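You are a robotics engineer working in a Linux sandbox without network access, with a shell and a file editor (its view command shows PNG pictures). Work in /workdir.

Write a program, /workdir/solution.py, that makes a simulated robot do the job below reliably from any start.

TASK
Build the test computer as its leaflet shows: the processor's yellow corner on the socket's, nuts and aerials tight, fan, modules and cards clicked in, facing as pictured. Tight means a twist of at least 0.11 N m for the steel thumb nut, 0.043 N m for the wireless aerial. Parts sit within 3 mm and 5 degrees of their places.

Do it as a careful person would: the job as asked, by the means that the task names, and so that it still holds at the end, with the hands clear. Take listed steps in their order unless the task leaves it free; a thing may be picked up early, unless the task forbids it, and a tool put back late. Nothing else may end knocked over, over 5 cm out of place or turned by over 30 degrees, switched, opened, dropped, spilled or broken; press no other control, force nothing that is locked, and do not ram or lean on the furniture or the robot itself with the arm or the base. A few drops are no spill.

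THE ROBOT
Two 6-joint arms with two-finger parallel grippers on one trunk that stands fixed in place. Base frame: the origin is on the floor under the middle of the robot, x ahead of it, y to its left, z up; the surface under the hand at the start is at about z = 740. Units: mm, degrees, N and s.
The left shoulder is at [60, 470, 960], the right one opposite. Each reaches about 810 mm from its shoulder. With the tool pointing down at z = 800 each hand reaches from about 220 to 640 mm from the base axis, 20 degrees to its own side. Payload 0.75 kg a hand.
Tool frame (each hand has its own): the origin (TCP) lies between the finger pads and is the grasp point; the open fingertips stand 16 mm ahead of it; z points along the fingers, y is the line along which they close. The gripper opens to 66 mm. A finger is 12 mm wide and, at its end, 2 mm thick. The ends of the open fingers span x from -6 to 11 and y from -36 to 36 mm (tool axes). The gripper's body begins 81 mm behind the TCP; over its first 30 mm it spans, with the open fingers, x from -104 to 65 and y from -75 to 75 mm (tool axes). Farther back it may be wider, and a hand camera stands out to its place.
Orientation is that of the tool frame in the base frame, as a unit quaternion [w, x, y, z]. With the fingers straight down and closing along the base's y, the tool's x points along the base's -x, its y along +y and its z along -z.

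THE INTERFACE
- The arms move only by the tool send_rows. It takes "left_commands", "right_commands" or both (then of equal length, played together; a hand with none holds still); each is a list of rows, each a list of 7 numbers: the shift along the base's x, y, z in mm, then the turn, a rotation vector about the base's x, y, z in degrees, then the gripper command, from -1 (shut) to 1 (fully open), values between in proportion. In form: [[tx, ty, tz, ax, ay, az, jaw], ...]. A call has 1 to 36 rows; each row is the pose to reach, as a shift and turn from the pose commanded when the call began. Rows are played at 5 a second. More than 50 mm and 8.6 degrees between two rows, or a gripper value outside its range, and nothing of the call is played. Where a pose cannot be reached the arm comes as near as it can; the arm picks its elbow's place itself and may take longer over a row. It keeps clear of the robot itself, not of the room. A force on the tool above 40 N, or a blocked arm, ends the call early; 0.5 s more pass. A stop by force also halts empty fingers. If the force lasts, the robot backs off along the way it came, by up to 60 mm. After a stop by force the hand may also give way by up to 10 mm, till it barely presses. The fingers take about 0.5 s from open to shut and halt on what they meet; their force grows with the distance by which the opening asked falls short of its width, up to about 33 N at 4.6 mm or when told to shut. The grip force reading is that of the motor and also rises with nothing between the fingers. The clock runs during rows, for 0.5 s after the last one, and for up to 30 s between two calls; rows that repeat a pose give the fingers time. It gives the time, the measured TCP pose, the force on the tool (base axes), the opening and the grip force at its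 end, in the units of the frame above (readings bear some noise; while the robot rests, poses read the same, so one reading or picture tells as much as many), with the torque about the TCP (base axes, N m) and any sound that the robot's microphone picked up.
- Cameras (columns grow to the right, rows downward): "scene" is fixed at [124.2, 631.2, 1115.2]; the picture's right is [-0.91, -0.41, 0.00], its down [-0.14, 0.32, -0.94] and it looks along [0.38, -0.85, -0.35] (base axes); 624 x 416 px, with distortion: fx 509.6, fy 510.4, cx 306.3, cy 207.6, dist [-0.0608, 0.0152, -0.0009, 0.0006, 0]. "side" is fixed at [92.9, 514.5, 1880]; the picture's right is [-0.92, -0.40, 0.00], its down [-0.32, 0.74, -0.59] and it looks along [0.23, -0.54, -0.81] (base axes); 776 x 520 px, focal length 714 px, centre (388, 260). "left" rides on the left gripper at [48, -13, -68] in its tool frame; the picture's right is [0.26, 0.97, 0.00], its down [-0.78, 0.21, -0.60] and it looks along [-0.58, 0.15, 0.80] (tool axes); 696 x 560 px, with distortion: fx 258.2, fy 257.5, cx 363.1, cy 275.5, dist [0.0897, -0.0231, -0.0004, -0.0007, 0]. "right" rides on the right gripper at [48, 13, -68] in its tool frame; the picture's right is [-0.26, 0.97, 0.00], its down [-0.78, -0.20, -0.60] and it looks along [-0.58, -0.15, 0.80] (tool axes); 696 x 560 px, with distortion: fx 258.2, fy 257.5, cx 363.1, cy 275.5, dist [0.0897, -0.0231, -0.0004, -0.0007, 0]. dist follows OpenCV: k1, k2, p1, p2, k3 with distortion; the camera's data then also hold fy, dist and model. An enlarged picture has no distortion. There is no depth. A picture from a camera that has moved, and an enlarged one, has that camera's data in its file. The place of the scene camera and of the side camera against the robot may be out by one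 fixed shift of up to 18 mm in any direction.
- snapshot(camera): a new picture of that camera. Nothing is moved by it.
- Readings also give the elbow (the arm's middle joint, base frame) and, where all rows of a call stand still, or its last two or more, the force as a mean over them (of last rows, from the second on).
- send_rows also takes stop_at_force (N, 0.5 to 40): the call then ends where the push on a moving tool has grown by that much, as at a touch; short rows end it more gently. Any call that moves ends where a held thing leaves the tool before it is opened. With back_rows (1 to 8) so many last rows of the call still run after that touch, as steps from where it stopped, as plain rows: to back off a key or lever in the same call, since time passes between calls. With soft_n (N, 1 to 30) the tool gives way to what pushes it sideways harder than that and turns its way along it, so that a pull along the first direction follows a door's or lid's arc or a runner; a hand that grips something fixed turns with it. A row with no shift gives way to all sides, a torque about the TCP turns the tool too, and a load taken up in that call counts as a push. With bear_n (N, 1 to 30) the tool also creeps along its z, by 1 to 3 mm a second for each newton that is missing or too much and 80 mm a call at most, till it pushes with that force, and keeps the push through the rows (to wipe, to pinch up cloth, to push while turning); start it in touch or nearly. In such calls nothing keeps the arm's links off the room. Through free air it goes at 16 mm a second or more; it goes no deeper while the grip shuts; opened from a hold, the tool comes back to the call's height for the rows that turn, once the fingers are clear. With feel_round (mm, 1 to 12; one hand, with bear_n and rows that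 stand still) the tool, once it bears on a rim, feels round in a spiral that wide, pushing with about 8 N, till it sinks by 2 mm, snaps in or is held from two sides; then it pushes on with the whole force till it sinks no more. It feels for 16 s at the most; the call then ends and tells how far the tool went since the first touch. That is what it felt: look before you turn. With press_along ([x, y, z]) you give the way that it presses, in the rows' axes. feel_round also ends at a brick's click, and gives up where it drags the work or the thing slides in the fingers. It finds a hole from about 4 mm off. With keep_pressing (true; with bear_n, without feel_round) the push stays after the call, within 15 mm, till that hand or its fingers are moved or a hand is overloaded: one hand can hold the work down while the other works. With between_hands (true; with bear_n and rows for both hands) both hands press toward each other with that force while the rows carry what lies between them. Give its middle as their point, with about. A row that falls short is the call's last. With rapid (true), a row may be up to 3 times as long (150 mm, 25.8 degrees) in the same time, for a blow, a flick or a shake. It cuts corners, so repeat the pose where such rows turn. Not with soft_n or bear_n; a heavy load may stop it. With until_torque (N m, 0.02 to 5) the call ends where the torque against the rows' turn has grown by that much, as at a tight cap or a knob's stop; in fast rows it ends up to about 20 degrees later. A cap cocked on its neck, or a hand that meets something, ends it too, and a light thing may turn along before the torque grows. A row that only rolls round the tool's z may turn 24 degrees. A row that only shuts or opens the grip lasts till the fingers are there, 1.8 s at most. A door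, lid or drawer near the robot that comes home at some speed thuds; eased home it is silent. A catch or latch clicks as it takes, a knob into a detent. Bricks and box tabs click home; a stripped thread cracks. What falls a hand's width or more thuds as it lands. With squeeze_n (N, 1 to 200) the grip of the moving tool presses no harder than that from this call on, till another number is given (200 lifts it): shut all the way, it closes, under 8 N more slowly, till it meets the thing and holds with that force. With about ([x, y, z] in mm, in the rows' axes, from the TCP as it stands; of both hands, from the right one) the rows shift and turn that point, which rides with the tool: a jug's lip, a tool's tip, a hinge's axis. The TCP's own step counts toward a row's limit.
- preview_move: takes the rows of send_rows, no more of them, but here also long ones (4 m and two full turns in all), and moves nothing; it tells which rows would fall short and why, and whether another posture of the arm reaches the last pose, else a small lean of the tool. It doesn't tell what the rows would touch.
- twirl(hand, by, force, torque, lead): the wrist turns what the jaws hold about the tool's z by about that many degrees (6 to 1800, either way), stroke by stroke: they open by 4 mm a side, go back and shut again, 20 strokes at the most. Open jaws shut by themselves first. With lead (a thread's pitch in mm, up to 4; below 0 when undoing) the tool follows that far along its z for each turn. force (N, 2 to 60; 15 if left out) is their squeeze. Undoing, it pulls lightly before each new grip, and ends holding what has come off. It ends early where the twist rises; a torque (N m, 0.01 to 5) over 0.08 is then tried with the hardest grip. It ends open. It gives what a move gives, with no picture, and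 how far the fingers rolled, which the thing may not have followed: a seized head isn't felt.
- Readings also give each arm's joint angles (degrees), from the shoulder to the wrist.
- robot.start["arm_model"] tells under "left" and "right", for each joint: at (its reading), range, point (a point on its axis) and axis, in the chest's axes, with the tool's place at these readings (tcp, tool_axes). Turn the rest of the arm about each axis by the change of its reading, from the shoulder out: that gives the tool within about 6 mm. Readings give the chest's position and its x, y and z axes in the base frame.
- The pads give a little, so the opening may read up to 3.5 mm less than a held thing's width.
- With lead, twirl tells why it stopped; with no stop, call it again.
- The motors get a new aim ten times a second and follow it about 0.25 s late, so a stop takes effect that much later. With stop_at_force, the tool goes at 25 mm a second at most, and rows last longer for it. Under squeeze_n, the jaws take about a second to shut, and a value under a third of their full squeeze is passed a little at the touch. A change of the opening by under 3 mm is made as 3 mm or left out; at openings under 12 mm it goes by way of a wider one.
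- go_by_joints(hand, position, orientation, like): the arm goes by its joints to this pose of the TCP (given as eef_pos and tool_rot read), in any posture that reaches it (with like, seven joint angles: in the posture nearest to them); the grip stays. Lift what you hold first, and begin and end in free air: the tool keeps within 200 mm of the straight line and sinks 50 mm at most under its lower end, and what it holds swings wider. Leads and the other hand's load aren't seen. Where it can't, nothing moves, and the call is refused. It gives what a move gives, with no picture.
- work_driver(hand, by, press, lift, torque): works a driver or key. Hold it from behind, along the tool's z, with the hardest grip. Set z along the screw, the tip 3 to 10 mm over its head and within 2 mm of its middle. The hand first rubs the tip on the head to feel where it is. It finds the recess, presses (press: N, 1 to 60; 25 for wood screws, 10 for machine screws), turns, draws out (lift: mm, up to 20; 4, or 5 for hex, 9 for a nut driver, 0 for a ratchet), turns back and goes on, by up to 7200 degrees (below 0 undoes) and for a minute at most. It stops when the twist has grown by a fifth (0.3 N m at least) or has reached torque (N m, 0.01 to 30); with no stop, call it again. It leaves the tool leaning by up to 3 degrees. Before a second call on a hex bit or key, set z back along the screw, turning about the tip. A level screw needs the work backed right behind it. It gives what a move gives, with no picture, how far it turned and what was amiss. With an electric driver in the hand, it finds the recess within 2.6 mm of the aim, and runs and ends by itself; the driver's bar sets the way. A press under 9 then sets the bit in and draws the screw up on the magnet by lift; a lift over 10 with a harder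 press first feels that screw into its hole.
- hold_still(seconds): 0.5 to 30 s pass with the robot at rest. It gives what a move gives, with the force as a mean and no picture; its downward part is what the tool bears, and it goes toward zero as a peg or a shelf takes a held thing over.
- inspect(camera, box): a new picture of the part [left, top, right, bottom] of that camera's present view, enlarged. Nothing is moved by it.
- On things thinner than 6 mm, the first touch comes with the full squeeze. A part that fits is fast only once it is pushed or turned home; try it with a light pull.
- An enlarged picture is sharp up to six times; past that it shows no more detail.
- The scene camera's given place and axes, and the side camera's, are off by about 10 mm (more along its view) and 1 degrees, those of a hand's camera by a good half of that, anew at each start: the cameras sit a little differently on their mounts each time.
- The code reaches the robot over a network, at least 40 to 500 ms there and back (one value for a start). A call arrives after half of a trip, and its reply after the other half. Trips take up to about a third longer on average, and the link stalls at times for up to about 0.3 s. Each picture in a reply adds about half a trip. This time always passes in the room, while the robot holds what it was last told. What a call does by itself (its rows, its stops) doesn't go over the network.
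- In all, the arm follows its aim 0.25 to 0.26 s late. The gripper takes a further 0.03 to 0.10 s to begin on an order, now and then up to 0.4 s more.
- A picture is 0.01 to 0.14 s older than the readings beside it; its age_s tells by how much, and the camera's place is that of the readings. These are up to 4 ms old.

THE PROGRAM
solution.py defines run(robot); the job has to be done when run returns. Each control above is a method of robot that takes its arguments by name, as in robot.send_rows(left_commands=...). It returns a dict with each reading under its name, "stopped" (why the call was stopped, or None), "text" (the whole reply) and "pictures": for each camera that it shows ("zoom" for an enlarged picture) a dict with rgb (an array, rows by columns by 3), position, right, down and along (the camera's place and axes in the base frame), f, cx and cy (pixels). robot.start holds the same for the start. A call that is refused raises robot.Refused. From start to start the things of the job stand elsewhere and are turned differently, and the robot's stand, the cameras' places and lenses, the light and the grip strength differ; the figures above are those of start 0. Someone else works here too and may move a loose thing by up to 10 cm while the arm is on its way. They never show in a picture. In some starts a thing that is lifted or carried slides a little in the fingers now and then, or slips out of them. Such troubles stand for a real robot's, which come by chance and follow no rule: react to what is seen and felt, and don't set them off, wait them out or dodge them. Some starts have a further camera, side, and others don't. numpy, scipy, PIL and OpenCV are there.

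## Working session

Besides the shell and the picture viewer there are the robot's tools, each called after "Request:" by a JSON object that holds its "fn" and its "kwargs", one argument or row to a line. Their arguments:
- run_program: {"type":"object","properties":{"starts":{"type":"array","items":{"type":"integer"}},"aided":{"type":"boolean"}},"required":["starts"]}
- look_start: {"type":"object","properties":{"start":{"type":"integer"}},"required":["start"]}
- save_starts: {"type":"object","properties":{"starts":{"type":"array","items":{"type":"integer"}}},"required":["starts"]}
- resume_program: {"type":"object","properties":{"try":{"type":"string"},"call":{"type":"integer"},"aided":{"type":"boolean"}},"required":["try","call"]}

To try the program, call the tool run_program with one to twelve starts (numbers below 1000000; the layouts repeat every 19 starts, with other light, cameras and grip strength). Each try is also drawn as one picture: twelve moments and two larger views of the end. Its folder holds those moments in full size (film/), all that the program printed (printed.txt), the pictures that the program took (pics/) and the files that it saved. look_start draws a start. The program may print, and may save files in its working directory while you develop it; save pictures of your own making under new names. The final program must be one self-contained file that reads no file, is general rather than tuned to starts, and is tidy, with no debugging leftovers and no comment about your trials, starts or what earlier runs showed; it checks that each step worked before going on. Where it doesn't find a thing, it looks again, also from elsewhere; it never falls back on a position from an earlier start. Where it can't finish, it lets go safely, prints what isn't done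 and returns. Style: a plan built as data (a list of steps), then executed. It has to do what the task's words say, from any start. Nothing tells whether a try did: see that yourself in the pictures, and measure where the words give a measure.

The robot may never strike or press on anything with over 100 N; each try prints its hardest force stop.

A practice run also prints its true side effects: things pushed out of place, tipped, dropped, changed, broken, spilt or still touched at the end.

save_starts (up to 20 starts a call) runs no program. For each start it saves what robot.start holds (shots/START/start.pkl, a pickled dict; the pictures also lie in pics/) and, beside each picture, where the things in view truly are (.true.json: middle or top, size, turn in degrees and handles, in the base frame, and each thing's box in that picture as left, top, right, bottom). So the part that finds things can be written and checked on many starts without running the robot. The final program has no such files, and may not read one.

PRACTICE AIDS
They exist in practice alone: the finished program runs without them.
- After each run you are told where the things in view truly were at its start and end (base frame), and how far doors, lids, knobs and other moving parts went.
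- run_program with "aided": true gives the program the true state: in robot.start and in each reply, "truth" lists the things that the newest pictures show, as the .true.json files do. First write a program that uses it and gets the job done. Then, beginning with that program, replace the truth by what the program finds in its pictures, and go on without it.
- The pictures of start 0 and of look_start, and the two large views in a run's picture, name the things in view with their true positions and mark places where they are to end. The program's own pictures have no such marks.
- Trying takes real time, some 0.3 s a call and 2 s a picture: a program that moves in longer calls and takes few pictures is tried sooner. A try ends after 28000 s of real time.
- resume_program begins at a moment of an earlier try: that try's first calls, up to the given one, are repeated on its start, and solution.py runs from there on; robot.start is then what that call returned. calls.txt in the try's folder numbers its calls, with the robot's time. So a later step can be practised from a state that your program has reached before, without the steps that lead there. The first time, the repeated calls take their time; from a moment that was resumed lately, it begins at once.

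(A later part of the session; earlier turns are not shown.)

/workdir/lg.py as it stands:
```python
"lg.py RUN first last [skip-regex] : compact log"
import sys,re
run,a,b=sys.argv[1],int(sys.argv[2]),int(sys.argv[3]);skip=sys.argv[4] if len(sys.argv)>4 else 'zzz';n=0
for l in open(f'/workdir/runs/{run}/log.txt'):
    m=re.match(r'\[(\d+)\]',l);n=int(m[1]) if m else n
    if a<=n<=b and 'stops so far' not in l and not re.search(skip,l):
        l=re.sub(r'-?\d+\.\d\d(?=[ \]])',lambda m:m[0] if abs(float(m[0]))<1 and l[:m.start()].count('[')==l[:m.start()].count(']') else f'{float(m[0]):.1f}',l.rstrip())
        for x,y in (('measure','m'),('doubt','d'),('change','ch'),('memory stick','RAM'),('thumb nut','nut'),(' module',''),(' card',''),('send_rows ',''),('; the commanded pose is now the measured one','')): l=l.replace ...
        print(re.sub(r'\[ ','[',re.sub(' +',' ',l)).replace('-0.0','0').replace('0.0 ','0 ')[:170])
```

View /tmp/a.png

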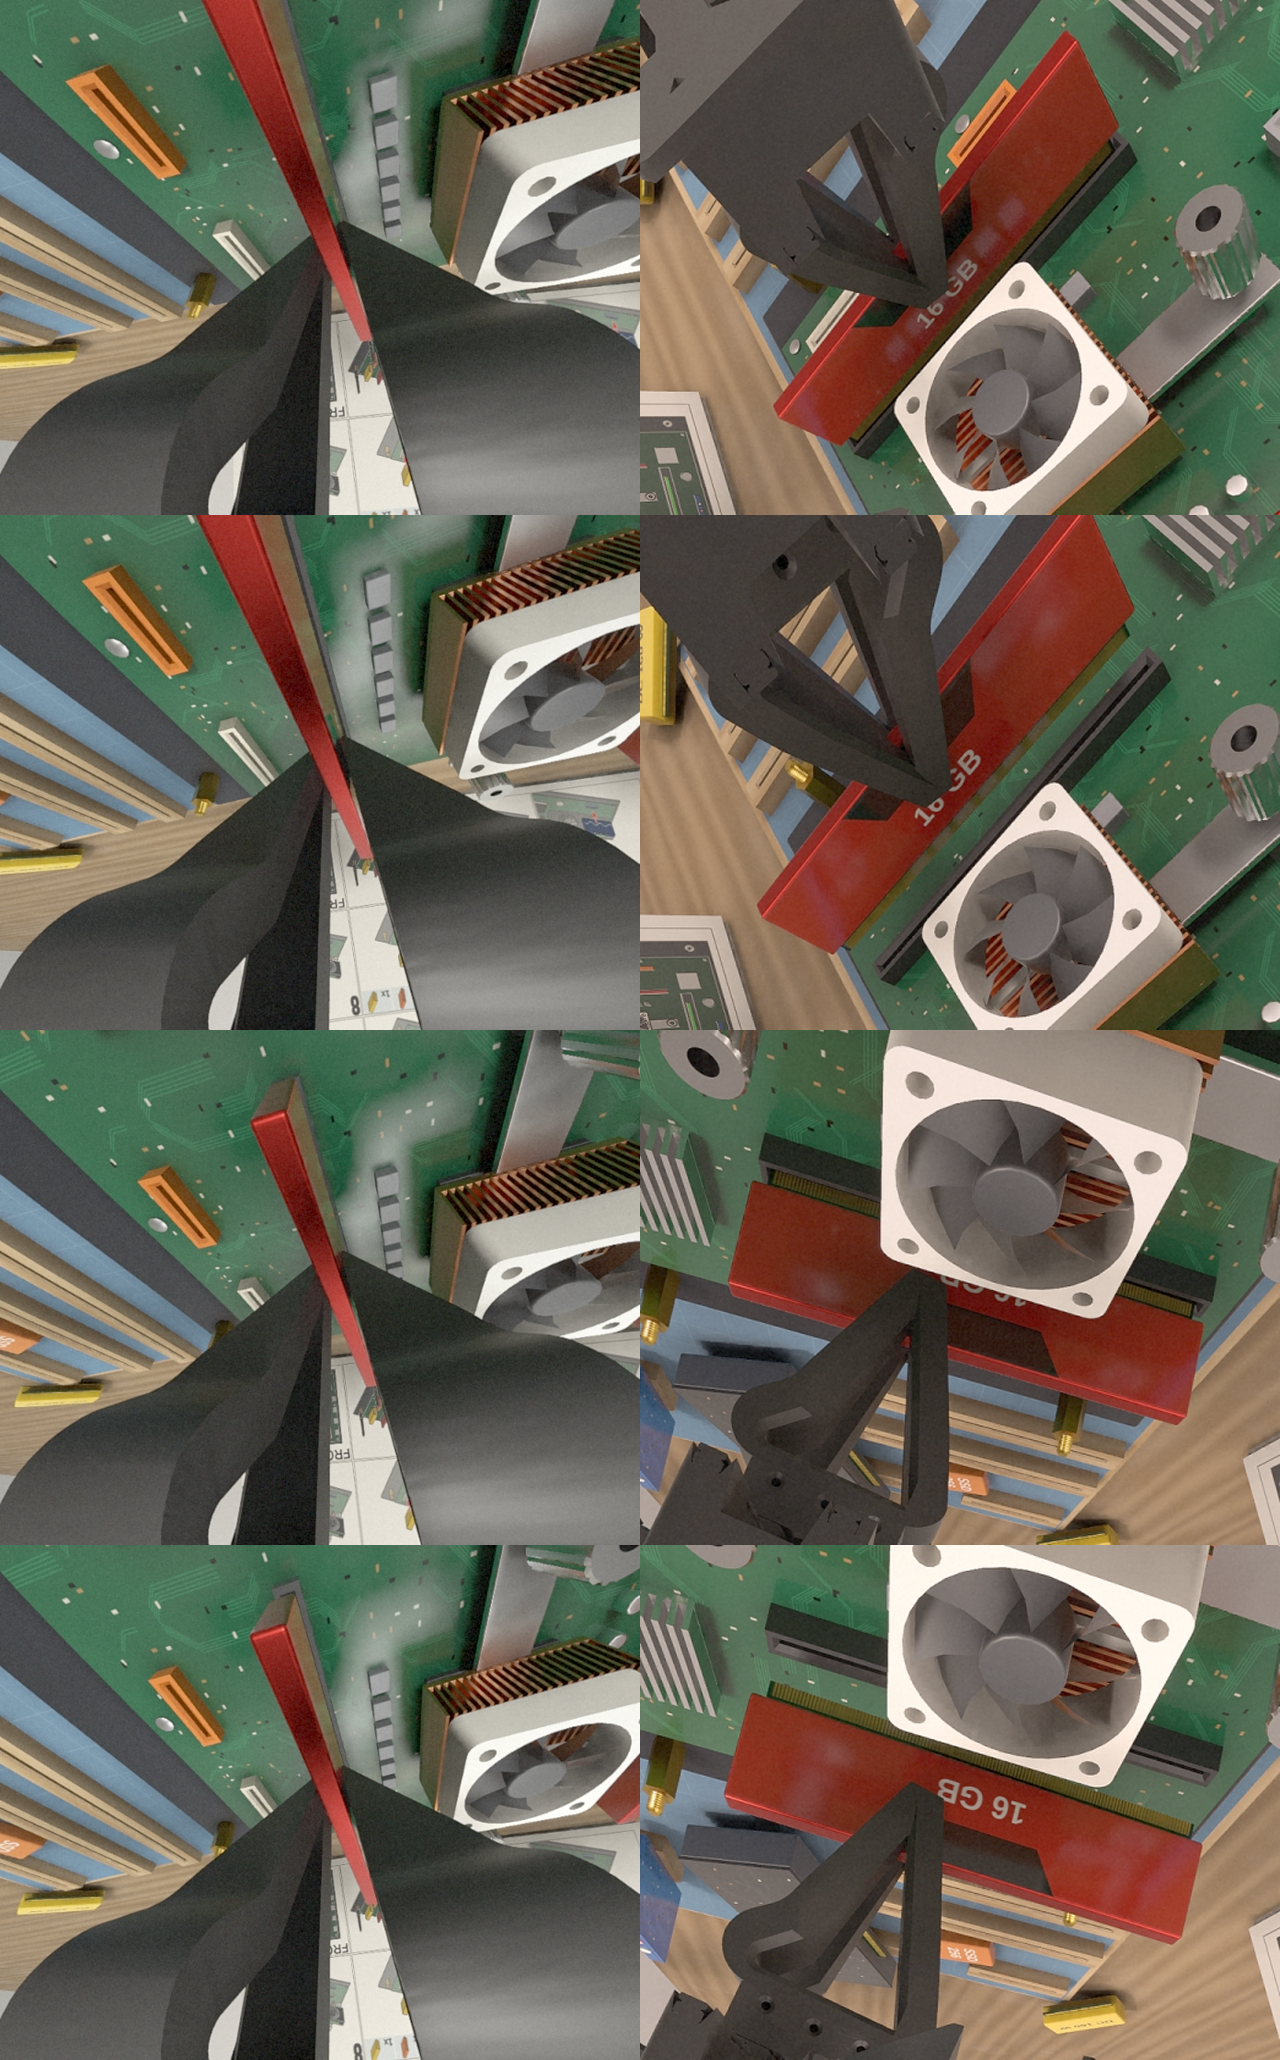

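```bash
cd /workdir && grep -n "catch" bak_src_7/r_run.py; for r in 040_start4 040_start13 038_start3; do echo == $r; grep -E "STEP|press|first touch|heard|land" runs/$r/log.txt | awk '/STEP [0-4] |STEP 1[12]/{s=1} /STEP [5-9] |STEP 10/{s=0} !s' | sed -e 's/the commanded.*//' -e 's/stopped in row 2.*//' -e 's/  */ /g' | awk '/land/{l=$0;next} {if(l&&/press/)print l; l=""; print}' | cut -c1-90 ; done > /tmp/p.txt; wc -l /tmp/p.txt; awk '/press/{sub(/^\[[0-9]+\] press /,"");printf "%s | ",$0;next}{print "";printf "%s  ",$0}' /tmp/p.txt | cut -c1-330 | head -120
```

```text
8:    return Step(title, kind, pose((x, y, SLOT_TOP - TAB), rz(0 if length > width else -90)), TAB, 0.9, catch=4.5)
16:    Step("fan clicked onto the heat sink", FAN, pose((*SOCKET, 62.8)), 6.5, 0.6, catch=2, onto=SINK),
85:    if step.catch or part.holder or not sits(cell, part, step):
86:        bring(cell, part, step.place, step.catch > 0)
151 /tmp/p.txt

== 040_start4  
[431] STEP 5 left memory stick clicked in sim 858s  
[488] land 11 calls [-0.51 0.65 -0.27 0.17 0.15 0.01]  3 0N [ 0.9 -0.3 7.3] | 3 0N [ 0.9 -0.4 7.3] | 
[508] land 8 calls [ 0.33 0.79 -0.52 -0.01 -0.04 0.07]  3 0N [0.5 0.5 4.5] | 
[522] land 3 calls [ 0.06 -0.19 0.31 0.07 -0.11 -0.24]  3 0N [-0. -0.2 6.9] | 3 0N [ 0.2 -0.6 6.8] | 
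[528] >> send_rows the left tool went since the first touch: [2.1, -0.1, -6.3] /   
[539] land 3 calls [-0.26 0.61 0.22 0.07 -0.03 0.08]  3 0N [ 0.5 -0.3 6.1] | 3 0N [ 0.5 -0.4 6.1] | 
[545] >> send_rows the left tool went since the first touch: [0.1, 0.0, -5.3] /   
[599] land 7 calls [ 0.46 0.74 -0.28 0.21 -0.03 0.1 ]  3 0N [-0.1 -0.6 6. ] | 3 0N [-0.2 -0.7 5.6] | 
[605] >> send_rows the left tool went since the first touch: [0.9, -0.6, -8.1] / heard: sn  
[611] STEP 6 right memory stick clicked in sim 1228s  
[637] land 4 calls [-1.36 -0.14 -0.87 -0.23 0.11 -0.08]  3 0N [-0.1 0. 0.3] | 3 0N [0.3 0.3 0.1] | 3 2N [0.4 0.3 0.2] | 
[689] STEP 7 orange module clicked in sim 1408s  
[727] land 8 calls [-0.35 0.1 -0.17 0.46 -0.64 0.13]  3 0N [ 1.3 -0.3 5.7] | 3 0N [ 1.3 -0.3 5.4] | 
[738] >> send_rows the right tool went since the first touch: [-0.1, 0.4, -5.6] / heard: s  
[745] STEP 8 yellow module clicked in sim 1498s  
[821] land 3 calls [-0.18 0.41 -1.52 -0.06 0.01 0.2 ]  3 0N [1.5 0.5 5.2] | 3 0N [1.5 0.6 5.2] | 
[828] >> send_rows the right tool went since the first touch: [-1.0, -0.1, -5.6] / heard:   
[835] STEP 9 graphics card clicked in sim 1676s  
[884] land 4 calls [-0.38 -0.38 -0.81 -0.35 -0.32 -0.21]  3 0N [ 0.2 -2.2 5.6] | 3 0N [ 0.2 -2.2 5.5] | 
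[890] >> send_rows the left tool went since the first touch: [0.6, 2.0, -2.8] /   
[908] land 8 calls [ 0.17 0.08 0.25 0.1 -0.05 -0.17]  3 0N [-0.1 -0.4 6.9] | 3 0N [-0.3 -0.6 6.2] | 3 0N [-0.5 -0.7 5.9] | 
[915] >> send_rows the left tool went since the first touch: [0.5, -0.6, -4.8] / heard: sn  
[921] STEP 10 sound card clicked in sim 1835s  
[951] land 4 calls [ 0.31 -0.21 -0.7 0.03 0. -0.12]  3 0N [1. 0.3 7.4] | 
[958] >> send_rows the right tool went since the first touch: [0.4, 1.8, -4.8] / heard: sn  
== 040_start13  
[535] STEP 5 left memory stick clicked in sim 1043s  
[597] land 4 calls [-0.18 -0.54 0.82 -0.1 -0.17 -0.08]  3 0N [ 0.6 -1.6 9. ] | 
[602] >> send_rows the left tool went since the first touch: [-1.6, -0.1, -1.6]  
[625] land 16 calls [ 0.32 0.68 -0.26 0.12 -0.3 0.03]  3 0N [1.1 0.3 6.1] | 3 0N [1.2 0.2 6.1] | 
[631] >> send_rows the left tool went since the first touch: [-0.4, 1.5, -1.9]  
[711] land 8 calls [ 0.05 -0.15 0.47 0.12 0.11 0.18]  3 0N [0.6 0.4 7. ] | 3 0N [0.1 0.4 5.8] | 3 0N [0.1 0.4 5.8] | 
[719] >> send_rows the left tool went since the first touch: [-0.8, 0.1, -5.9] / heard: sn  
[726] STEP 6 right memory stick clicked in sim 1428s  
[753] land 4 calls [ 0.2 -0.26 -1.25 0.11 -0.3 -0.03]  3 0N [1.6 0.2 6.4] | 3 0N [1.6 0.1 6. ] | 
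[759] >> send_rows the right tool went since the first touch: [-1.8, -0.8, -6.0] / heard:   
[766] STEP 7 orange module clicked in sim 1505s  
[806] land 15 calls [-0.57 -0.06 0.04 0.02 -0.06 0.19]  3 0N [-0.7 0.6 6.3] | 3 0N [-0.7 0.7 6. ] | 
[817] >> send_rows the right tool went since the first touch: [-0.6, 0.0, -5.2] / heard: s  
[824] STEP 8 yellow module clicked in sim 1593s  
[896] land 3 calls [-0.21 -0.18 1.97 0.03 -0.08 0.47]  3 0N [ 0.3 -0. 9.4] | 3 0N [0.6 0.1 8.9] | 
[903] >> send_rows the right tool went since the first touch: [-0.5, 0.4, -5.1] / heard: s  
[911] STEP 9 graphics card clicked in sim 1754s  
[947] land 12 calls [-0.22 0.21 1.34 0.12 0.07 -0.06]  3 0N [0.6 1. 8. ] | 3 0N [0.5 1.2 7.8] | 
[953] >> send_rows the right tool went since the first touch: [-1.9, -5.9, -3.7] /   
[965] land 4 calls [-0.37 -0.04 0.23 -0.13 0.01 0.13]  3 0N [0.1 0.9 6.7] | 3 0N [0.2 1.2 5.4] | 3 0N [0.3 1.3 5.4] | 
[972] >> send_rows the right tool went since the first touch: [1.1, -0.8, -5.2] / heard: s  
[979] STEP 10 sound card clicked in sim 1886s  
[1014] land 7 calls [ 0.43 0.58 0.08 0.01 -0.21 -0.11]  3 0N [0.4 1. 6.9] | 3 0N [0.4 0.8 6.4] | 
[1022] >> send_rows the right tool went since the first touch: [0.7, -0.4, -5.3] / heard:   
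== 038_start3  
[62] STEP 5 left memory stick clicked in sim 129s  
[114] land 7 calls [-0.68 0.41 -0.78 0.3 0.1 0.02]  3 0N [ 0.2 -0.4 6.2] | 3 0N [ 0.3 -0.5 6. ] | 3 2N [ 0.2 -0.6 4.6] | 
[118] >> send_rows the left tool went since the first touch: [-0.6, 0.0, -4.2]  
[118] FEEL None | time_s: 304.8 / left joints allow a turn about the tool's z of: [110.0,   
[134] land 8 calls [ 0.02 0.3 0.1 0.08 0.09 -0.11]  3 0N [ 0.9 -0.4 7.2] | 3 0N [ 0.8 -0.5 6.6] | 3 2N [ 0.6 -0.4 5.2] | 3 0N [ 1.3 -1. 5.5] | 3 2N [ 1. -0.7 4.9] | 
[140] >> send_rows the left tool went since the first touch: [-1.4, 0.4, -6.3] / heard: sn  
[140] FEEL   
[150] STEP 6 right memory stick clicked in sim 357s  
[182] land 7 calls [-0.07 -0.27 -1.81 0.01 -0.17 0.18]  3 0N [0.9 0.5 5.8] | 3 0N [1. 0.4 5.6] | 3 2N [1.3 0.3 5.2] | 
[186] >> send_rows the right tool went since the first touch: [-0.1, -2.6, -6.8] / heard:   
[186] FEEL   
[195] STEP 7 orange module clicked in sim 453s  
[225] land 4 calls [-0.25 -0.15 0.05 -0.05 -0.01 -0.18]  3 0N [1.2 0.3 6.5] | 3 0N [1. 0.1 5.3] | 3 0N [1.1 0.1 5.2] | 3 2N [1.1 0.1 5.1] | 
[230] >> send_rows the right tool went since the first touch: [-3.6, 0.6, -3.5]  
[230] FEEL None | time_s: 534.0 / right joints allow a turn about the tool's z of: [310.0,  
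[243] land 3 calls [-0.29 -0.58 0.98 -0.12 -0.06 0.01]  3 0N [0.3 0.9 7.3] | 3 0N [1.2 0.1 5.9] | 3 0N [ 1.1 -0.1 5.5] | 3 2N [ 1. -0.1 4.4] | 
[248] >> send_rows the right tool went since the first touch: [0.1, 0.6, -5.3] / heard: sn  
[248] FEEL   
[259] STEP 8 yellow module clicked in sim 564s  
[337] land 3 calls [ 0.01 -0.28 1.15 0.01 -0.05 0.05]  3 0N [-0.4 -0.2 6.4] | 3 0N [-0.4 -0.6 5.5] | 3 0N [-0.3 -0.5 5.4] | 3 2N [-0.4 1.8 4.8] | 
[342] >> send_rows the right tool went since the first touch: [1.0, 0.5, -5.2] / heard: sn  
[342] FEEL   
[354] STEP 9 graphics card clicked in sim 741s  
[383] land 7 calls [-0.55 -0.58 -2.44 -0.12 0.11 -0.11]  3 0N [-0.5 -0.5 5.8] | 3 2N [-0.3 -0.6 5.5] | 
[386] >> send_rows the right tool went since the first touch: [-1.4, -0.9, -5.4] / heard:   
[386] FEEL   
[395] STEP 10 sound card clicked in sim 828s  
[425] land 4 calls [-0.43 0.04 -0.26 -0.25 0.12 -0.07]  3 0N [0.5 1.1 7.5] | 3 0N [0.5 1.1 7.5] | 3 2N [0.2 0.4 7.5] | 
[429] >> send_rows the right tool went since the first touch: [2.7, 3.2, -6.0] / heard: sn  
[429] FEEL   
```

```bash
cd /workdir && for r in 033_start0 036_start0 037_start0 037_start3 039_start1 039_start6; do echo == $r; grep -E "STEP|press|first touch|heard|set_in" runs/$r/log.txt | awk '/STEP [0-3] |STEP 1[12]/{s=1} /STEP [4-9] |STEP 10/{s=0} !s' | sed -e 's/the commanded.*//' -e 's/stopped in row 2.*//' -e 's/  */ /g' -e 's/\[ /[/' -e 's/ \]/]/'| cut -c1-60 ; done > /tmp/p.txt; awk '/press/{sub(/^\[[0-9]+\] press [0-9]+ /,"");printf "%s ",$0;next}/heard/{printf "SNAP ";next}{print "";printf "%s  ",$0}' /tmp/p.txt | grep -v "^\[[0-9]*\] STEP.*sim [0-9]*s *$" | cut -c1-700 | head -60; grep -E "STEP|set_in" runs/037_start0/log.txt | head -40
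```

```text
== 033_start0  
[769] set_in right tilt 20.19999999999999  0N [-0.16 -0.74 5.28] F [-0.87 -1.29 0.9] 0N [-0.59 -1.32 3.12] F [-0.92 -0.97 1.91] 4N [-0.79 -1.08 1.01] F [0.59 0.12 8.75] 8N [-0.85 -1.12 0.58] F [2.1 1.18 13.72] 12N [-0.91 -1.25 0.2] F [3.46 0.07 15.2 ] SNAP 16N [-1.08 -1.29 -1.23] F [9.74 5.95 17.2] 10N [-0.69 -1. -0.99] F [-2.1 -2.7 1.8] 
[813] set_in right tilt 20.30000000000001  0N [1.52 -0.33 6.52] F [-0.51 -1.03 2.11] 0N [1.41 -0.43 6.02] F [-1.7 -2.47 3.19] 2N [1.51 -0.43 5.12] F [-3.79 -5.53 4.81] 4N [1.4 -0.43 5.02] F [-0.29 -1.15 7.06] 8N [-0.37 -0.48 3.6] F [0.41 -1.26 10.81] 12N [-0.87 -0.36 2.2] F [2.87 -0.27 15.63] SNAP 16N [-1.82 -0.26 -0.42] F [4.16 -0.02 19.03] 10N [-0.64 -0.31 -0.34] F [-5.8 -7.4 2.4] 
[854] set_in right tilt 3.1999999999999886  0N [0.51 0. 6.21] F [-0.43 -0.32 2.48] 0N [0.41 -0.08 5.81] F [-1.73 -1.37 4.07] 2N [0.59 -0.09 4.62] F [-1.73 -1.23 6.19] 4N [0.69 -0.09 4.52] F [-0.55 -0.32 8.75] 8N [0.3 -0.34 3.12] F [-2.64 -1.73 11.07] SNAP 12N [0.11 -0.34 -0.38] F [-1.7 -0.94 14.31] 7N [-0.08 -0.16 -0.38] F [-0.5 0.5 5.9] 
[899] set_in right tilt 2.5  0N [0.82 0.97 9.66] F [-1.56 -1.14 7.02] 2N [1.16 0.97 8.77] F [-1.63 -1.29 9.35] 0N [1.16 0.9 8.67] F [-4.28 -3.16 9.31] 2N [1.16 0.9 8.67] F [-1.04 -0.9 10.53] 2N [0.69 0.79 9.56] F [1.2 1. 3.1] 2N [0.6 0.83 9.66] F [6.3 3.8 1.1] 2N [-0.28 0.97 9.65] F [4.4 3.8 0.7] 0N [-0.61 -1.24 4.52] F [-0.85 -0.75 1.91] 4N [-0.22 -0.92 2.93] F [0.01 -0.63 11.73] 8N [-0.12 -0.92 2.93] F [-0.52 -0.87 14.91] 12N [-0.03 -0.84 2.83] F [0.66 0.45 19.98] 16N [0.16 -0.83 2.83] F [-1.1 -0.42 22.92] 20N [0.26 -0.82 2.83] F [ 1.54 0.51 27.04] 24N [0.54 -0.93 2.44] F [ 3.29 2.11 31.38] 28N [1.22 -1. 2.15] F [ 2.62 1.5 34.66] 31N [1.22 -1.09 2.15] F [-0.27 -0.83 36.17] 34N [0.63 -0.36 
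== 036_start0  
== 037_start0  
[618] set_in right tilt 20.099999999999994  0N [0.4 -0.2 5.6] 0N [-0.2 -0.7 2.] 4N [-0.5 -0.4 0.7] 8N [-1.1 -0.4 0.1] 12N [-1.7 -0.5 -0.2] SNAP 16N [-1.9 -0.8 -1.2] 10N [-1.7 0.7 -0.3] 
[673] set_in right tilt 19.400000000000006  0N [1.3 -0.1 5.1] 4N [1.3 -1.5 5.7] 8N [0. -1.9 5.4] 12N [-0.9 -2. 4.7] 16N [-1.6 -2.1 3.6] 20N [-1.5 -2. 3.1] 24N [-1.8 -2.3 2.7] 28N [-2.3 -2.3 2.4] 32N [-2.9 -2.2 1.6] 36N [-10.4 -1. -9.9] 22N [-7.3 -1.2 -9.5] 0N [1.2 1.1 7.5] 0N [0.8 0.6 5.6] 0N [0.8 0.6 5.6] 2N [1.6 -0.8 5.1] 4N [0.5 -1.7 4.7] 8N [-1.6 -1.9 4.7] 12N [-2.5 -2.1 3.8] 16N [-2.9 -2. 2.4] 20N [-2.8 -1.9 2.1] 24N [-3. -2. 1.7] 28N [-3.2 -2.1 1.3] 
[777] set_in right tilt 19.19999999999999  0N [1.5 -1.2 5.4] 0N [1.5 -1.1 5.3] 2N [0.8 -0.4 4.2] 4N [1.1 -1.3 5.2] 8N [-0.6 -1.5 4.9] 12N [-2.3 -1.7 3.8] 16N [-2.6 -1.9 3.3] 20N [-3.1 -2.2 2.9] 24N [-3.6 -2.4 1.3] 14N [-0.6 -0.8 2.4] 0N [0.9 -0.4 6.5] 0N [0.6 -0.4 5.7] 0N [0.6 -0.4 5.6] 2N [0.2 -0.6 4.7] 4N [-0.2 -1.1 4.7] 8N [-2.1 -1.4 4.] 12N [-2. -1.8 2.6] 16N [-2. -1.9 2.3] 20N [-2.5 -2. 1.6] 24N [-3.4 -2.4 0.6] 14N [-1. -1. 1.7] 0N [0.7 -0.4 6.] 0N [0.7 -0.5 5.7] 2N [-0. -0.4 4.7] 4N [-0.9 -1.7 4.6] 8N [-2.3 -2. 3.8] 12N [-2.2 -2.3 2.6] 16N [-2.3 -2.2 2.3] 20N [-3. -2.1 0.9] 24N [-3.6 -2.4 0.] 14N [-1.2 -1.2 1.4] 0N [0.4 -0.1 6.] 0N [0.4 -0.1 5.9] 2N [0. -0.2 5.] 4N [-0.6 -1.3 4.3] 8N [
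[897] set_in left tilt 49.900000000000006  0N [1.4 -2. 8.9] 2N [0.6 -0.9 5.9] 0N [1.2 -1. 5.7] 2N [1.2 -0.5 5.4] 4N [0.8 -0.1 3.6] 8N [-1.4 0.5 0.2] SNAP 12N [-1.8 0.8 -2.4] 7N [-0.3 -0.7 -2.] 
[954] set_in right tilt 1.0999999999999943  0N [0.7 -0.2 5.7] 0N [0.7 -0.2 5.7] 2N [0.7 -0.2 4.9] 4N [0.7 -0.1 4.9] 8N [0.5 -0.2 4.1] SNAP 12N [-0.2 -0.6 0.2] 7N [-0.2 -0.4 0.2] 
[1004] set_in right tilt 0.5  0N [1.4 1.2 6.4] 0N [1.2 1. 5.5] 0N [1.2 1. 5.4] 2N [1.4 1.1 4.7] 4N [0.9 0.9 5.6] 8N [1. 1. 5.4] 12N [1.1 1. 5.3] 16N [1.1 1. 5.2] 10N [0.8 1.1 5.4] 0N [-0.4 1. 6.6] 0N [-0.4 1.1 5.6] 0N [-0.4 1.1 5.5] 2N [-0.2 1.1 4.8] 4N [-0.5 1.1 4.2] 8N [-0.1 1. 3.5] SNAP 12N [-0.5 1.1 -0.9] 7N [-0.6 1.1 -1.] 
[1132] set_in right tilt 37.80000000000001  0N [0.3 -0. 7.1] 0N [0.6 0.1 5.7] 0N [1.1 0.1 5.5] 2N [1.6 -0.1 5.4] 2N [0.8 0.1 5.5] 2N [-0.1 -0.6 5.7] 2N [-0.6 -1.7 5.5] 0N [0.2 -0.8 6.2] 0N [0.4 -0.8 5.9] 2N [0.6 -1.1 5.4] 2N [-0.4 -1. 5.6] 2N [-0.7 -1.4 5.6] 2N [-0.6 -2.7 5.6] 0N [1.2 0.9 5.8] 0N [1.3 0.5 5.] 0N [1.4 0.7 5.] 2N [1.5 0.6 4.8] 2N [0.1 0.5 5.2] 2N [-0.2 -0.8 5.3] 2N [-0.5 -2.1 5.2] 0N [0.5 -0.6 5.8] 0N [0.7 -0.6 5.6] 2N [0.9 -0.8 5.2] 2N [0.7 -0.6 6.] 2N [0.1 -1. 5.9] 2N [-0.3 -2. 5.5] 0N [0.3 0.5 -0.2] 2N [0.5 0.8 -0.4] 
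[1245] set_in right tilt 1.0  0N [0.2 0.8 4.9] 4N [-0.2 1.1 5.1] 8N [-0.2 1.1 5.1] 12N [-0.2 1.1 5.1] 16N [-0.2 1.1 5.1] 10N [-0.9 0.1 6.] 0N [-0.4 0.9 6.7] 0N [-0.4 0.8 5.8] 0N [-0.3 0.8 5.7] 2N [-0.1 0.9 4.7] 4N [0.3 0.8 4.9] 8N [0. 0.8 5.] 12N [-0.1 0.7 5.1] 16N [-0.1 0.7 5.1] 10N [-1. -0.4 6.1] 0N [-0.3 0.7 6.2] 0N [-0.8 0.4 4.7] 4N [-0.2 0.8 5.3] 8N [-0.2 0.7 5.4] 12N [-0.3 0.7 5.5] 16N [-0.1 0.6 5.5] 10N [-0.3 -1.3 7.5] 0N [1.4 1.1 6.5] 0N [1.3 1.2 6.2] 2N [1.4 0.9 5.1] 4N [1.5 0.7 4.6] 8N [1.6 0.7 4.3] 12N [1.5 0.9 2.8] SNAP 16N [1.1 0.6 -0.2] 10N [1. 0.8 -0.1] 
[1374] set_in left tilt 29.30000000000001  0N [0.1 -0.7 5.4] 0N [0.1 -0.8 5.] 4N [0.3 1. 5.8] 8N [0.4 2. 5.3] 12N [0.1 3.1 2.9] SNAP 16N [0.5 4.7 0.1] 10N [0.4 3.3 -0.3] 
[1420] set_in right tilt 1.3000000000000114  
[1504] set_in left tilt 19.69999999999999  0N [-0.6 -1. 7.2] 0N [-0.5 -1.2 6.6] 2N [-0.5 -1.1 6.4] 4N [-1.3 -0.4 5.4] 8N [-1.3 1. 4.8] 12N [-1.2 1.1 4.7] 16N [-1.5 1.9 4.3] SNAP 20N [-0.9 4.6 0.1] 12N [-0.7 3.7 -0.1] SNAP 
[1580] set_in right tilt 0.19999999999998863  0N [0.1 -0.4 5.3] 0N [-0.5 -0.2 5.] 4N [-1.2 -0.8 5.1] 8N [-1.3 -0.8 4.8] 12N [-1.2 -0.5 3.7] SNAP 16N [-1.8 -1. 0.4] 10N [-1.9 -0.8 0.4] 
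== 037_start3  
[551] set_in right tilt 23.5  0N [-0. -0.1 5.] 0N [-0.1 0.3 0.8] 0N [-0.1 0.3 -0.8] 
[598] set_in right tilt 20.400000000000006  0N [0.8 0.2 5.7] 0N [1. 0.2 5.4] 2N [0.8 0.1 4.8] 4N [0.7 -0.9 4.7] 8N [0.2 -1.1 4.9] 12N [-1.9 -1.3 4.9] 16N [-2.4 -1.4 4.8] 10N [0.5 -0.6 9.6] 0N [1.5 0.3 6.5] 0N [1.5 0.3 6.2] 2N [1.2 0.3 5.5] 2N [-0.9 0.3 5.5] 2N [-1.4 0.4 4.9] 4N [-0.6 -0.8 5.3] 8N [-1.4 -0.7 4.9] 12N [-6.4 -0.5 3.3] 7N [-0.7 -0.6 6.3] 0N [-0. -0.1 6.2] 0N [-0. -0.2 5.3] 0N [-0. -0.2 5.2] 4N [0.2 -0.8 4.6] 8N [-0.1 -0.9 4.2] 12N [-1. -0.8 3.5] 16N [-1. -0.7 2.9] 20N [-1.5 -0.9 2.] 24N [-1.2 -1.2 1.6] 28N [-3. -1. -0.6] 32N [-12.4 -0.1 -12.9] 19N [-10.1 -2. -11.] 0N [-0.2 0.5 6.1] 0N [-0.6 0.1 3.5] 4N [-3.7 -0.2 -4.3] 2N [-1.9 -2.1 -5.] 0N [-0.6 -0.4 244.8] 0N [-1. -0.7 239.8] 
[858] set_in right tilt 1.3000000000000114  0N [1.2 0.8 5.4] 0N [1.2 0.8 5.3] 2N [1.1 0.7 5.3] 4N [0.9 0.6 6.6] 8N [0.3 0.7 6.6] 12N [-1.3 0.9 5.6] 16N [-1.3 0.7 5.4] 20N [-1. 0.7 5.2] 24N [-0.7 0.7 5.] 28N [0.6 0.2 3.4] SNAP 32N [-1.2 -0. -2.1] 19N [-1.8 0.2 -2.1] 
[891] STEP 8 yellow module clicked in sim 1872s  0N [0.6 0.5 -0.3] 0N [2.6 0.5 -0.8] 2N [3.4 0.9 -0.7] 
[1037] set_in right tilt 19.69999999999999  0N [0.2 0.8 7.1] 0N [0.2 1.3 6.5] 2N [0.4 0.2 5.3] 0N [0.3 0.2 5.3] 2N [0.5 0.2 4.9] 4N [0.3 -0. 4.4] 8N [0.3 -0.2 3.7] 12N [0.7 -0.2 2.7] 16N [0.3 -0.2 2.7] SNAP 20N [0. -1.9 -0.6] 12N [-0.2 -0.1 -0.6] 
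[1083] set_in right tilt 10.0  0N [-0.5 0.5 6.1] 0N [-0.4 0.5 5.6] 2N [-0.5 0.5 5.2] 4N [-1.8 0.5 4.4] 8N [-2.1 -0.1 3.7] 12N [-2.5 -0.6 1.6] SNAP 16N [-2.3 -1.1 0.1] 10N [-2.3 -1. 0.2] 
== 039_start1  
[464] set_in left tilt 50.400000000000006  0N [-1. 0.8 6.4] 0N [-0.4 0.6 4.] 0N [-0.2 0.2 1.9] 
[492] >> send_rows the left tool went since the first touch:  
== 039_start6  
[429] set_in left tilt 0.09999999999999432  0N [0.8 0.1 4.2] 0N [0.7 0.2 3.8] 
[449] >> send_rows the left tool went since the first touch:  SNAP 
[71] STEP 0 processor into its socket sim 165s
[96]   set_in right tilt 22.0
[239]   set_in right tilt 0.5
[296]   set_in right tilt 0.4000000000000057
[314] STEP 1 heat sink onto the studs sim 554s
[331]   set_in right tilt 41.400000000000006
[362] STEP 2 near thumb nut tight sim 627s
[438]   set_in left tilt 31.30000000000001
[491] STEP 3 far thumb nut tight sim 900s
[545]   set_in right tilt 32.099999999999994
[599] STEP 4 fan clicked onto the heat sink sim 1081s
[618]   set_in right tilt 20.099999999999994
[656] STEP 5 left memory stick clicked in sim 1168s
[673]   set_in right tilt 19.400000000000006
[777]   set_in right tilt 19.19999999999999
[897]   set_in left tilt 49.900000000000006
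[936] STEP 6 right memory stick clicked in sim 1606s
[954]   set_in right tilt 1.0999999999999943
[981] STEP 7 orange module clicked in sim 1675s
[1004]   set_in right tilt 0.5
[1058] STEP 8 yellow module clicked in sim 1766s
[1132]   set_in right tilt 37.80000000000001
[1245]   set_in right tilt 1.0
[1339] STEP 9 graphics card clicked in sim 2214s
[1374]   set_in left tilt 29.30000000000001
[1401] STEP 10 sound card clicked in sim 2330s
[1420]   set_in right tilt 1.3000000000000114
[1504]   set_in left tilt 19.69999999999999
[1580]   set_in right tilt 0.19999999999998863
[1607] STEP 11 far aerial tight sim 2686s
[1626]   set_in right tilt 50.099999999999994
[1662] STEP 12 near aerial tight sim 2776s
[1708]   set_in right tilt 59.599999999999994grep: runs/036_start0/log.txt: No such file or directory
```

```bash
cd /workdir && ./py lg.py 041_start42 570 920 'shut|coarse|land' | cut -c1-250 | grep -v "^\[7[0-4]" | head -70; ls runs/041_start42/ck*
```

```text
[570] seat RAM 0.69 [-0.3 0 0 -0.2 0 -0.2]
[570] STEP 6 right RAM clicked in sim 1070s
[576] find RAM 0.41 [54.0 -210.8 19.4] tilt 97.6 moved 2.0 9 twins [0.4 0.2]
[582] find graphics 0.41 [133.6 -244.1 28.8] tilt 71.3 moved 5.9 5 twins [0.4 0.2 0.4 0.2]
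[582] plan graphics right put down 0.3s 7.3 R:put down
[592] take graphics right tilt 20 open 66 sup 0.66 refit [-0.3 0.1 -0.1 -0.6 -0.3 -0.1 ] gap 57.5/58.0 miss [0.8 0.2 0 -0.1 0.6 0.1]
[594] m graphics sup 0.63 gap 57.5 ch [0.8 -0.1 -0.4 0.2 0.1 -0.3] d [0.7]
[594] plan graphics right put down 0.2s 0.4 R:put down
[596] m graphics sup 0.58 gap 57.5 ch [-1.2 0.1 0.7 0 -0.4 0.1] d [0.7]
[601] press 3 0N [-1.2 0.6 -1.1]
[602] press 3 0N [-1. 0.5 -1.2]
[603] press 3 2N [-0.6 0.6 -1.1]
[612] find RAM 0.39 [54.0 -211.1 21.8] tilt 104.1 moved 2.4 7 twins [0.4 0.3]
[620] >> stopped in row 9 (right hand): the force on the tool chd by as much as was asked; the commanded pose now lies on the row's line, as far along as the tool got
[621] stopped the right arm was stopped in row 9 (right hand): the force on the tool chd by as much as was asked; the commanded pose now lies on the row's line, as far al
!! right RAM clicked in: the right arm was stopped in row 9 (right hand): the force on the tool chd by as much as was asked; the commanded pose now lies on the row's line
[627] find RAM 0.32 [65.2 -211.3 23.8] tilt 104.7 moved 43.8 177 twins [0.2 0.3]
[633] find RAM 0.53 [65.7 -211.2 21.1] tilt 110.5 moved 2.8 6 twins [0.5 0.3]
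[643] shoved RAM [40. -0.1 0. ]
[649] find RAM 0.50 [104.7 -210.9 20.6 ] tilt 109.0 moved 1.2 1 twins [0.5 0.3]
[649] plan RAM right hand over 0.5s 12.3 R:hand over L:set in
[667] take RAM right tilt 22 open 56 sup 0.75 refit [-0.1 -1.3 0.2 -0.3 0.2 0. ] gap 34.8/36.0 miss [1.3 0.8 2.7 0.2 -0.3 0.2]
[669] m RAM sup 0.68 gap 34.8 ch [0.4 0.5 -1.2 -0.1 0.2 0.5] d [0.7]
[669] plan RAM right hand over 0.5s 7.8 R:hand over L:set in
[674] m RAM sup 0.64 gap 34.8 ch [-0.2 -0.5 0.2 -0.2 0 0.1] d [0.1 0.7 ]
[681] take RAM left tilt 50 open 17 sup 0.57 refit [0.1 -0.2 0.9 -0.3 0.4 0.1] gap 5.9/7.0 miss [-0.5 0.6 0.5 -0.2 0.1 0.1]
[684] m RAM sup 0.63 gap 5.9 ch [2.3 0.2 0.7 -0.2 -2.7 0.1] d [0.7]
[685] m RAM sup 0.64 gap 5.9 ch [0.5 0 0.1 -0.1 -0.5 0.1] d [0.7]
[685] plan RAM left set in 0.0s 1.3
[685] set_in left tilt 43.0
[691] m RAM sup 0.64 gap 5.9 ch [-3.2 0.1 0.5 -0.5 3.4 -0.7] d [0.1 0.1]
[694] m RAM sup 0.65 gap 5.9 ch [0.3 0 -0.2 0 0 -0.1] d [0.1 0.1]
[751] m RAM sup 0.60 gap 5.9 ch [1.0 0 -0.1 0.2 -0.1 0.3 ] d [0.1 0.1]
[752] >> the left tool went since the first touch: [-0.9, 0.1, -5.4] / stopped in row 2 (left hand): it sank and bears again, or is held from two sides; the commanded pos
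[753] bear 28 {} [39.2 -31. 33.7]
!! right RAM clicked in: the RAM does not go in
[754] plan RAM left hand over 0.5s 7.1 L:hand over R:set in
[761] m RAM sup 0.48 gap 5.9 ch [8.2 -0.5 12.6 0.1 -4.0 0.2] d [0.1 0.1]
[764] m RAM sup 0.51 gap 5.9 ch [-0.4 -0.2 -1.1 0.1 -0.2 -0.1] d [0.1 0.1]
[776] take RAM right tilt 70 open 17 sup 0.51 refit [9.9 -9.2 1.1 1.8 0.8 4.1] gap 5.9/7.0 miss [0.6 0.6 -0.9 0.1 0.1 -0.7]
[780] m RAM sup 0.64 gap 5.9 ch [-8.9 0.3 6.0 0.2 3.4 1.1] d [0.1]
[782] m RAM sup 0.74 gap 5.9 ch [-1.5 -0.5 5.5 0.2 -3.9 -1.1] d [0.1]
[784] m RAM sup 0.77 gap 5.9 ch [-0.2 -0.2 0.6 0 -0.7 -0.1] d [0.1]
[784] plan RAM right hand over 0.5s 8.7 R:hand over L:set in
!! right RAM clicked in: no free way for the right arm
[784] plan RAM right hand over 0.5s 8.7 R:hand over L:set in
!! right RAM clicked in: no free way for the right arm
[784] plan RAM right hand over 0.5s 8.7 R:hand over L:set in
!! right RAM clicked in: no free way for the right arm
[784] plan RAM right hand over 6.0s 10.8 R:hand over L:put down
[785] press 3 0N [1.7 1.2 247.4]
[786] press 3 0N [0.6 1.1 243.6]
[787] press 3 0N [0.7 0.7 239.2]
[788] press 3 0N [0. 0.5 234.2]
[789] press 3 0N [-0.4 0.3 229.6]
[790] press 3 0N [-0.8 -0.1 224. ]
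[791] press 3 0N [-1.2 -0.3 218. ]
[792] press 3 0N [-0.8 -0. 212.3]
[793] press 3 0N [-0.9 -0.3 206.4]
[794] press 3 0N [-1.3 -0.3 200.4]
[795] press 3 0N [0.2 -0.1 194.4]
[796] press 3 0N [-1.4 1.7 189.4]
[797] press 3 0N [-0.5 1.2 190.6]
[798] press 3 2N [-1.6 2. 189.3]
[799] press 3 0N [-0.4 1.4 190.5]
[800] press 3 2N [-0.7 1.7 189.8]
[801] press 3 0N [0. 1.8 189.8]
[802] press 3 2N [-0.2 1.8 189.9]
[811] STEP 7 orange clicked in sim 1532s
[817] find orange 0.39 [10.1 -294.6 38.0] tilt 0.5 moved 1.2 1 twins [0.4 0.3]
runs/041_start42/ck_0077_stock.pkl
runs/041_start42/ck_0103_held_processor.pkl
runs/041_start42/ck_0133_done0.pkl
runs/041_start42/ck_0151_held_heat_sink.pkl
runs/041_start42/ck_0181_done1.pkl
runs/041_start42/ck_0207_held_thumb_nut.pkl
runs/041_start42/ck_0236_loose_thumb_nut.pkl
runs/041_start42/ck_0268_done2.pkl
runs/041_start42/ck_0360_held_thumb_nut.pkl
runs/041_start42/ck_0391_loose_thumb_nut.pkl
runs/041_start42/ck_0433_done3.pkl
runs/041_start42/ck_0461_held_fan.pkl
runs/041_start42/ck_0485_done4.pkl
runs/041_start42/ck_0524_held_memory_stick.pkl
runs/041_start42/ck_0570_done5.pkl
runs/041_start42/ck_0612_shove.pkl
runs/041_start42/ck_0633_shove.pkl
runs/041_start42/ck_0685_held_memory_stick.pkl
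runs/041_start42/ck_0784_failed6.pkl
runs/041_start42/ck_0907_held_orange_module.pkl
runs/041_start42/ck_0916_failed7.pkl
runs/041_start42/ck_1015_held_yellow_module.pkl
runs/041_start42/ck_1140_held_yellow_module.pkl
runs/041_start42/ck_1249_held_yellow_module.pkl
runs/041_start42/ck_1277_done8.pkl
runs/041_start42/ck_1332_held_graphics_card.pkl
runs/041_start42/ck_1436_held_graphics_card.pkl
runs/041_start42/ck_1456_done9.pkl
runs/041_start42/ck_1484_held_sound_card.pkl
runs/041_start42/ck_1511_done10.pkl
runs/041_start42/ck_1534_held_aerial.pkl
runs/041_start42/ck_1578_loose_aerial.pkl
runs/041_start42/ck_1598_done11.pkl
runs/041_start42/ck_1622_held_aerial.pkl
runs/041_start42/ck_1658_loose_aerial.pkl
runs/041_start42/ck_1679_done12.pkl
```

```bash
cd /workdir && grep -h -B3 "kept from" runs/041_start*/log.txt | cut -c1-420; ./py lg.py 041_start53 925 1010 'shut|coarse|land' | cut -c1-200;  ./py lg.py 041_start53 1558 1610 'shut|coarse' | cut -c1-200
```

```text
[907]   set_in right tilt 1.0
[914]   measure orange module sup 0.55 gap 7.9 change [ 0.18  0.51  0.09 -0.64  1.26 -0.14] doubt [0.13 0.11]
[915]    >> send_rows right hand out of reach, approached as far as the arm can: row 26 (row 26: joint 6 at its end (1 is at the shoulder); short by 3.0 mm and 2.0 degrees)
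[916]   stopped the right arm was kept from its aim
!! orange module clicked in: the right arm was kept from its aim
--
[432]   seat heat sink 0.59 [ 0.73  0.29 -1.31 -0.76  0.67 -0.07]
[436]   measure fan sup 0.79 gap 51.1 change [-0.26  0.04 -0.01  0.26 -2.37  0.01] doubt [0.13 0.15]
[437]    >> send_rows left hand out of reach, approached as far as the arm can: row 24 (row 24: joint 6 at its end (1 is at the shoulder); short by 3.0 mm and 3.0 degrees)
[438]   stopped the left arm was kept from its aim
!! fan clicked onto the heat sink: the left arm was kept from its aim
--
[996]   set_in right tilt 0.4000000000000057
[1005]   measure orange module sup 0.62 gap 7.7 change [-0.11  0.08 -0.37  0.18  1.29 -0.16] doubt [0.13 0.17]
[1006]    >> send_rows right hand out of reach, approached as far as the arm can: row 25 (row 25: joint 6 at its end (1 is at the shoulder); short by 3.0 mm and 4.0 degrees)
[1007]   stopped the right arm was kept from its aim
!! orange module clicked in: the right arm was kept from its aim
[933] take orange right tilt 1 open 57 sup 0.77 refit [0.1 -1.3 -0.5 1.4 0.8 0.3] gap 44.8/46.0 miss [0.1 0.8 1.8 0.1 0 0.0]
[936] m orange sup 0.59 gap 44.8 ch [-0.2 -0.1 -0.5 0.3 1.2 0.1] d [0.7]
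[936] plan orange right hand over 0.5s 14.8 R:hand over L:hand over R:set in
[945] m orange sup 0.60 gap 44.8 ch [-0.7 -0.1 -0.4 0 4.0 -0.2] d [0.1 0.7 ]
[947] take orange left tilt 91 open 38 sup 0.00 refit [0.6 -0.6 2.1 -3.0 -0.2 2.3] gap 37.8/28.0 miss [-5.5 46.9 -7.8 2.9 0.4 -2.2]
!! orange clicked in: the orange is not where it was
[947] plan orange right hand over 0.5s 14.8 R:hand over L:hand over R:set in
[955] m orange sup 0.70 gap 44.8 ch [0 0.4 -0.6 -0.2 -0.1 -0.1] d [0.2 0.2]
[971] take orange left tilt 84 open 38 sup 0.87 refit [0.3 -0.9 0.7 -0.1 0.1 -0.2] gap 27.0/28.0 miss [-1.3 0.5 -0.2 0.2 0.1 -0.1]
[975] m orange sup 0.74 gap 27.0 ch [-0.5 0.3 -0.8 0.8 0.2 -1.0] d [0.6]
[975] plan orange left hand over 0.4s 7.0 L:hand over R:set in
[984] m orange sup 0.65 gap 27.0 ch [0.2 -0.8 0.8 -0.6 -3.6 0.8] d [0.3 0.7 ]
[992] take orange right tilt 82 open 19 sup 0.77 refit [0.4 -1.3 0.9 2.9 -3.3 -1.1 ] gap 7.9/9.0 miss [1.1 -0.5 0.2 0 0.1 -0.4]
[996] m orange sup 0.71 gap 7.9 ch [0.1 0.2 0.1 -0.2 -0.1 0.4] d [0.7]
[996] plan orange right set in 0.0s 0.0
[996] set_in right tilt 0.4000000000000057
[1005] m orange sup 0.62 gap 7.7 ch [-0.1 0.1 -0.4 0.2 1.3 -0.2] d [0.1 0.2]
[1006] >> right hand out of reach, approached as far as the arm can: row 25 (row 25: joint 6 at its end (1 is at the shoulder); short by 3.0 mm and 4.0 degrees)
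[1007] stopped the right arm was kept from its aim
!! orange clicked in: the right arm was kept from its aim
[1007] plan orange right hand over 0.6s 15.4 R:hand over L:hand over R:set in
[1558] seat yellow 0.65 [-0.1 0.1 -0.3 0.3 0 0.2]
[1558] STEP 9 graphics clicked in sim 3397s
[1564] find graphics 0.40 [-39.3 -250.7 30.1] tilt 90.1 moved 0.9 0 twins [0.4 0.2 0.3 0.2]
[1564] plan graphics right hand over 0.5s 13.0 R:hand over L:set in
[1573] land 4 calls [-0.6 -0.3 0.4 -0.1 0 0.6]
[1574] take graphics right tilt 1 open 66 sup 0.69 refit [1.0 -0.5 -0.1 0.4 -0.4 0.0] gap 57.4/58.0 miss [-0.6 -0.5 0.4 0 0.1 0.5]
[1576] m graphics sup 0.64 gap 57.4 ch [0.1 -0.1 0.4 0 -0.2 0.4] d [0.7]
[1576] plan graphics right hand over 0.5s 7.0 R:hand over L:set in
[1585] m graphics sup 0.60 gap 57.4 ch [-0.1 0.3 -1.0 -0.6 0.2 -0.1] d [0.2 0.2]
[1594] land 7 calls [14.9 12.9 -4.1 -1.0 0 2.0]
[1596] take graphics left tilt 76 open 28 sup 0.62 refit [1.1 0.2 2.3 -0.1 0.5 0.6] gap 27.7/18.0 miss [-3.4 32.3 7.7 -1.5 -0.4 -1.4]
!! graphics clicked in: the left hand did not get hold of the graphics
[1596] plan graphics right hand over 0.5s 7.0 R:hand over L:set in
[1603] m graphics sup 0.67 gap 57.4 ch [-0.3 -0.2 0.6 0.3 2.5 0.0] d [0.7 0.2]
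[1606] m graphics sup 0.68 gap 57.4 ch [-0.3 0.1 0.2 0 0 0] d [0.7 0.2]
```

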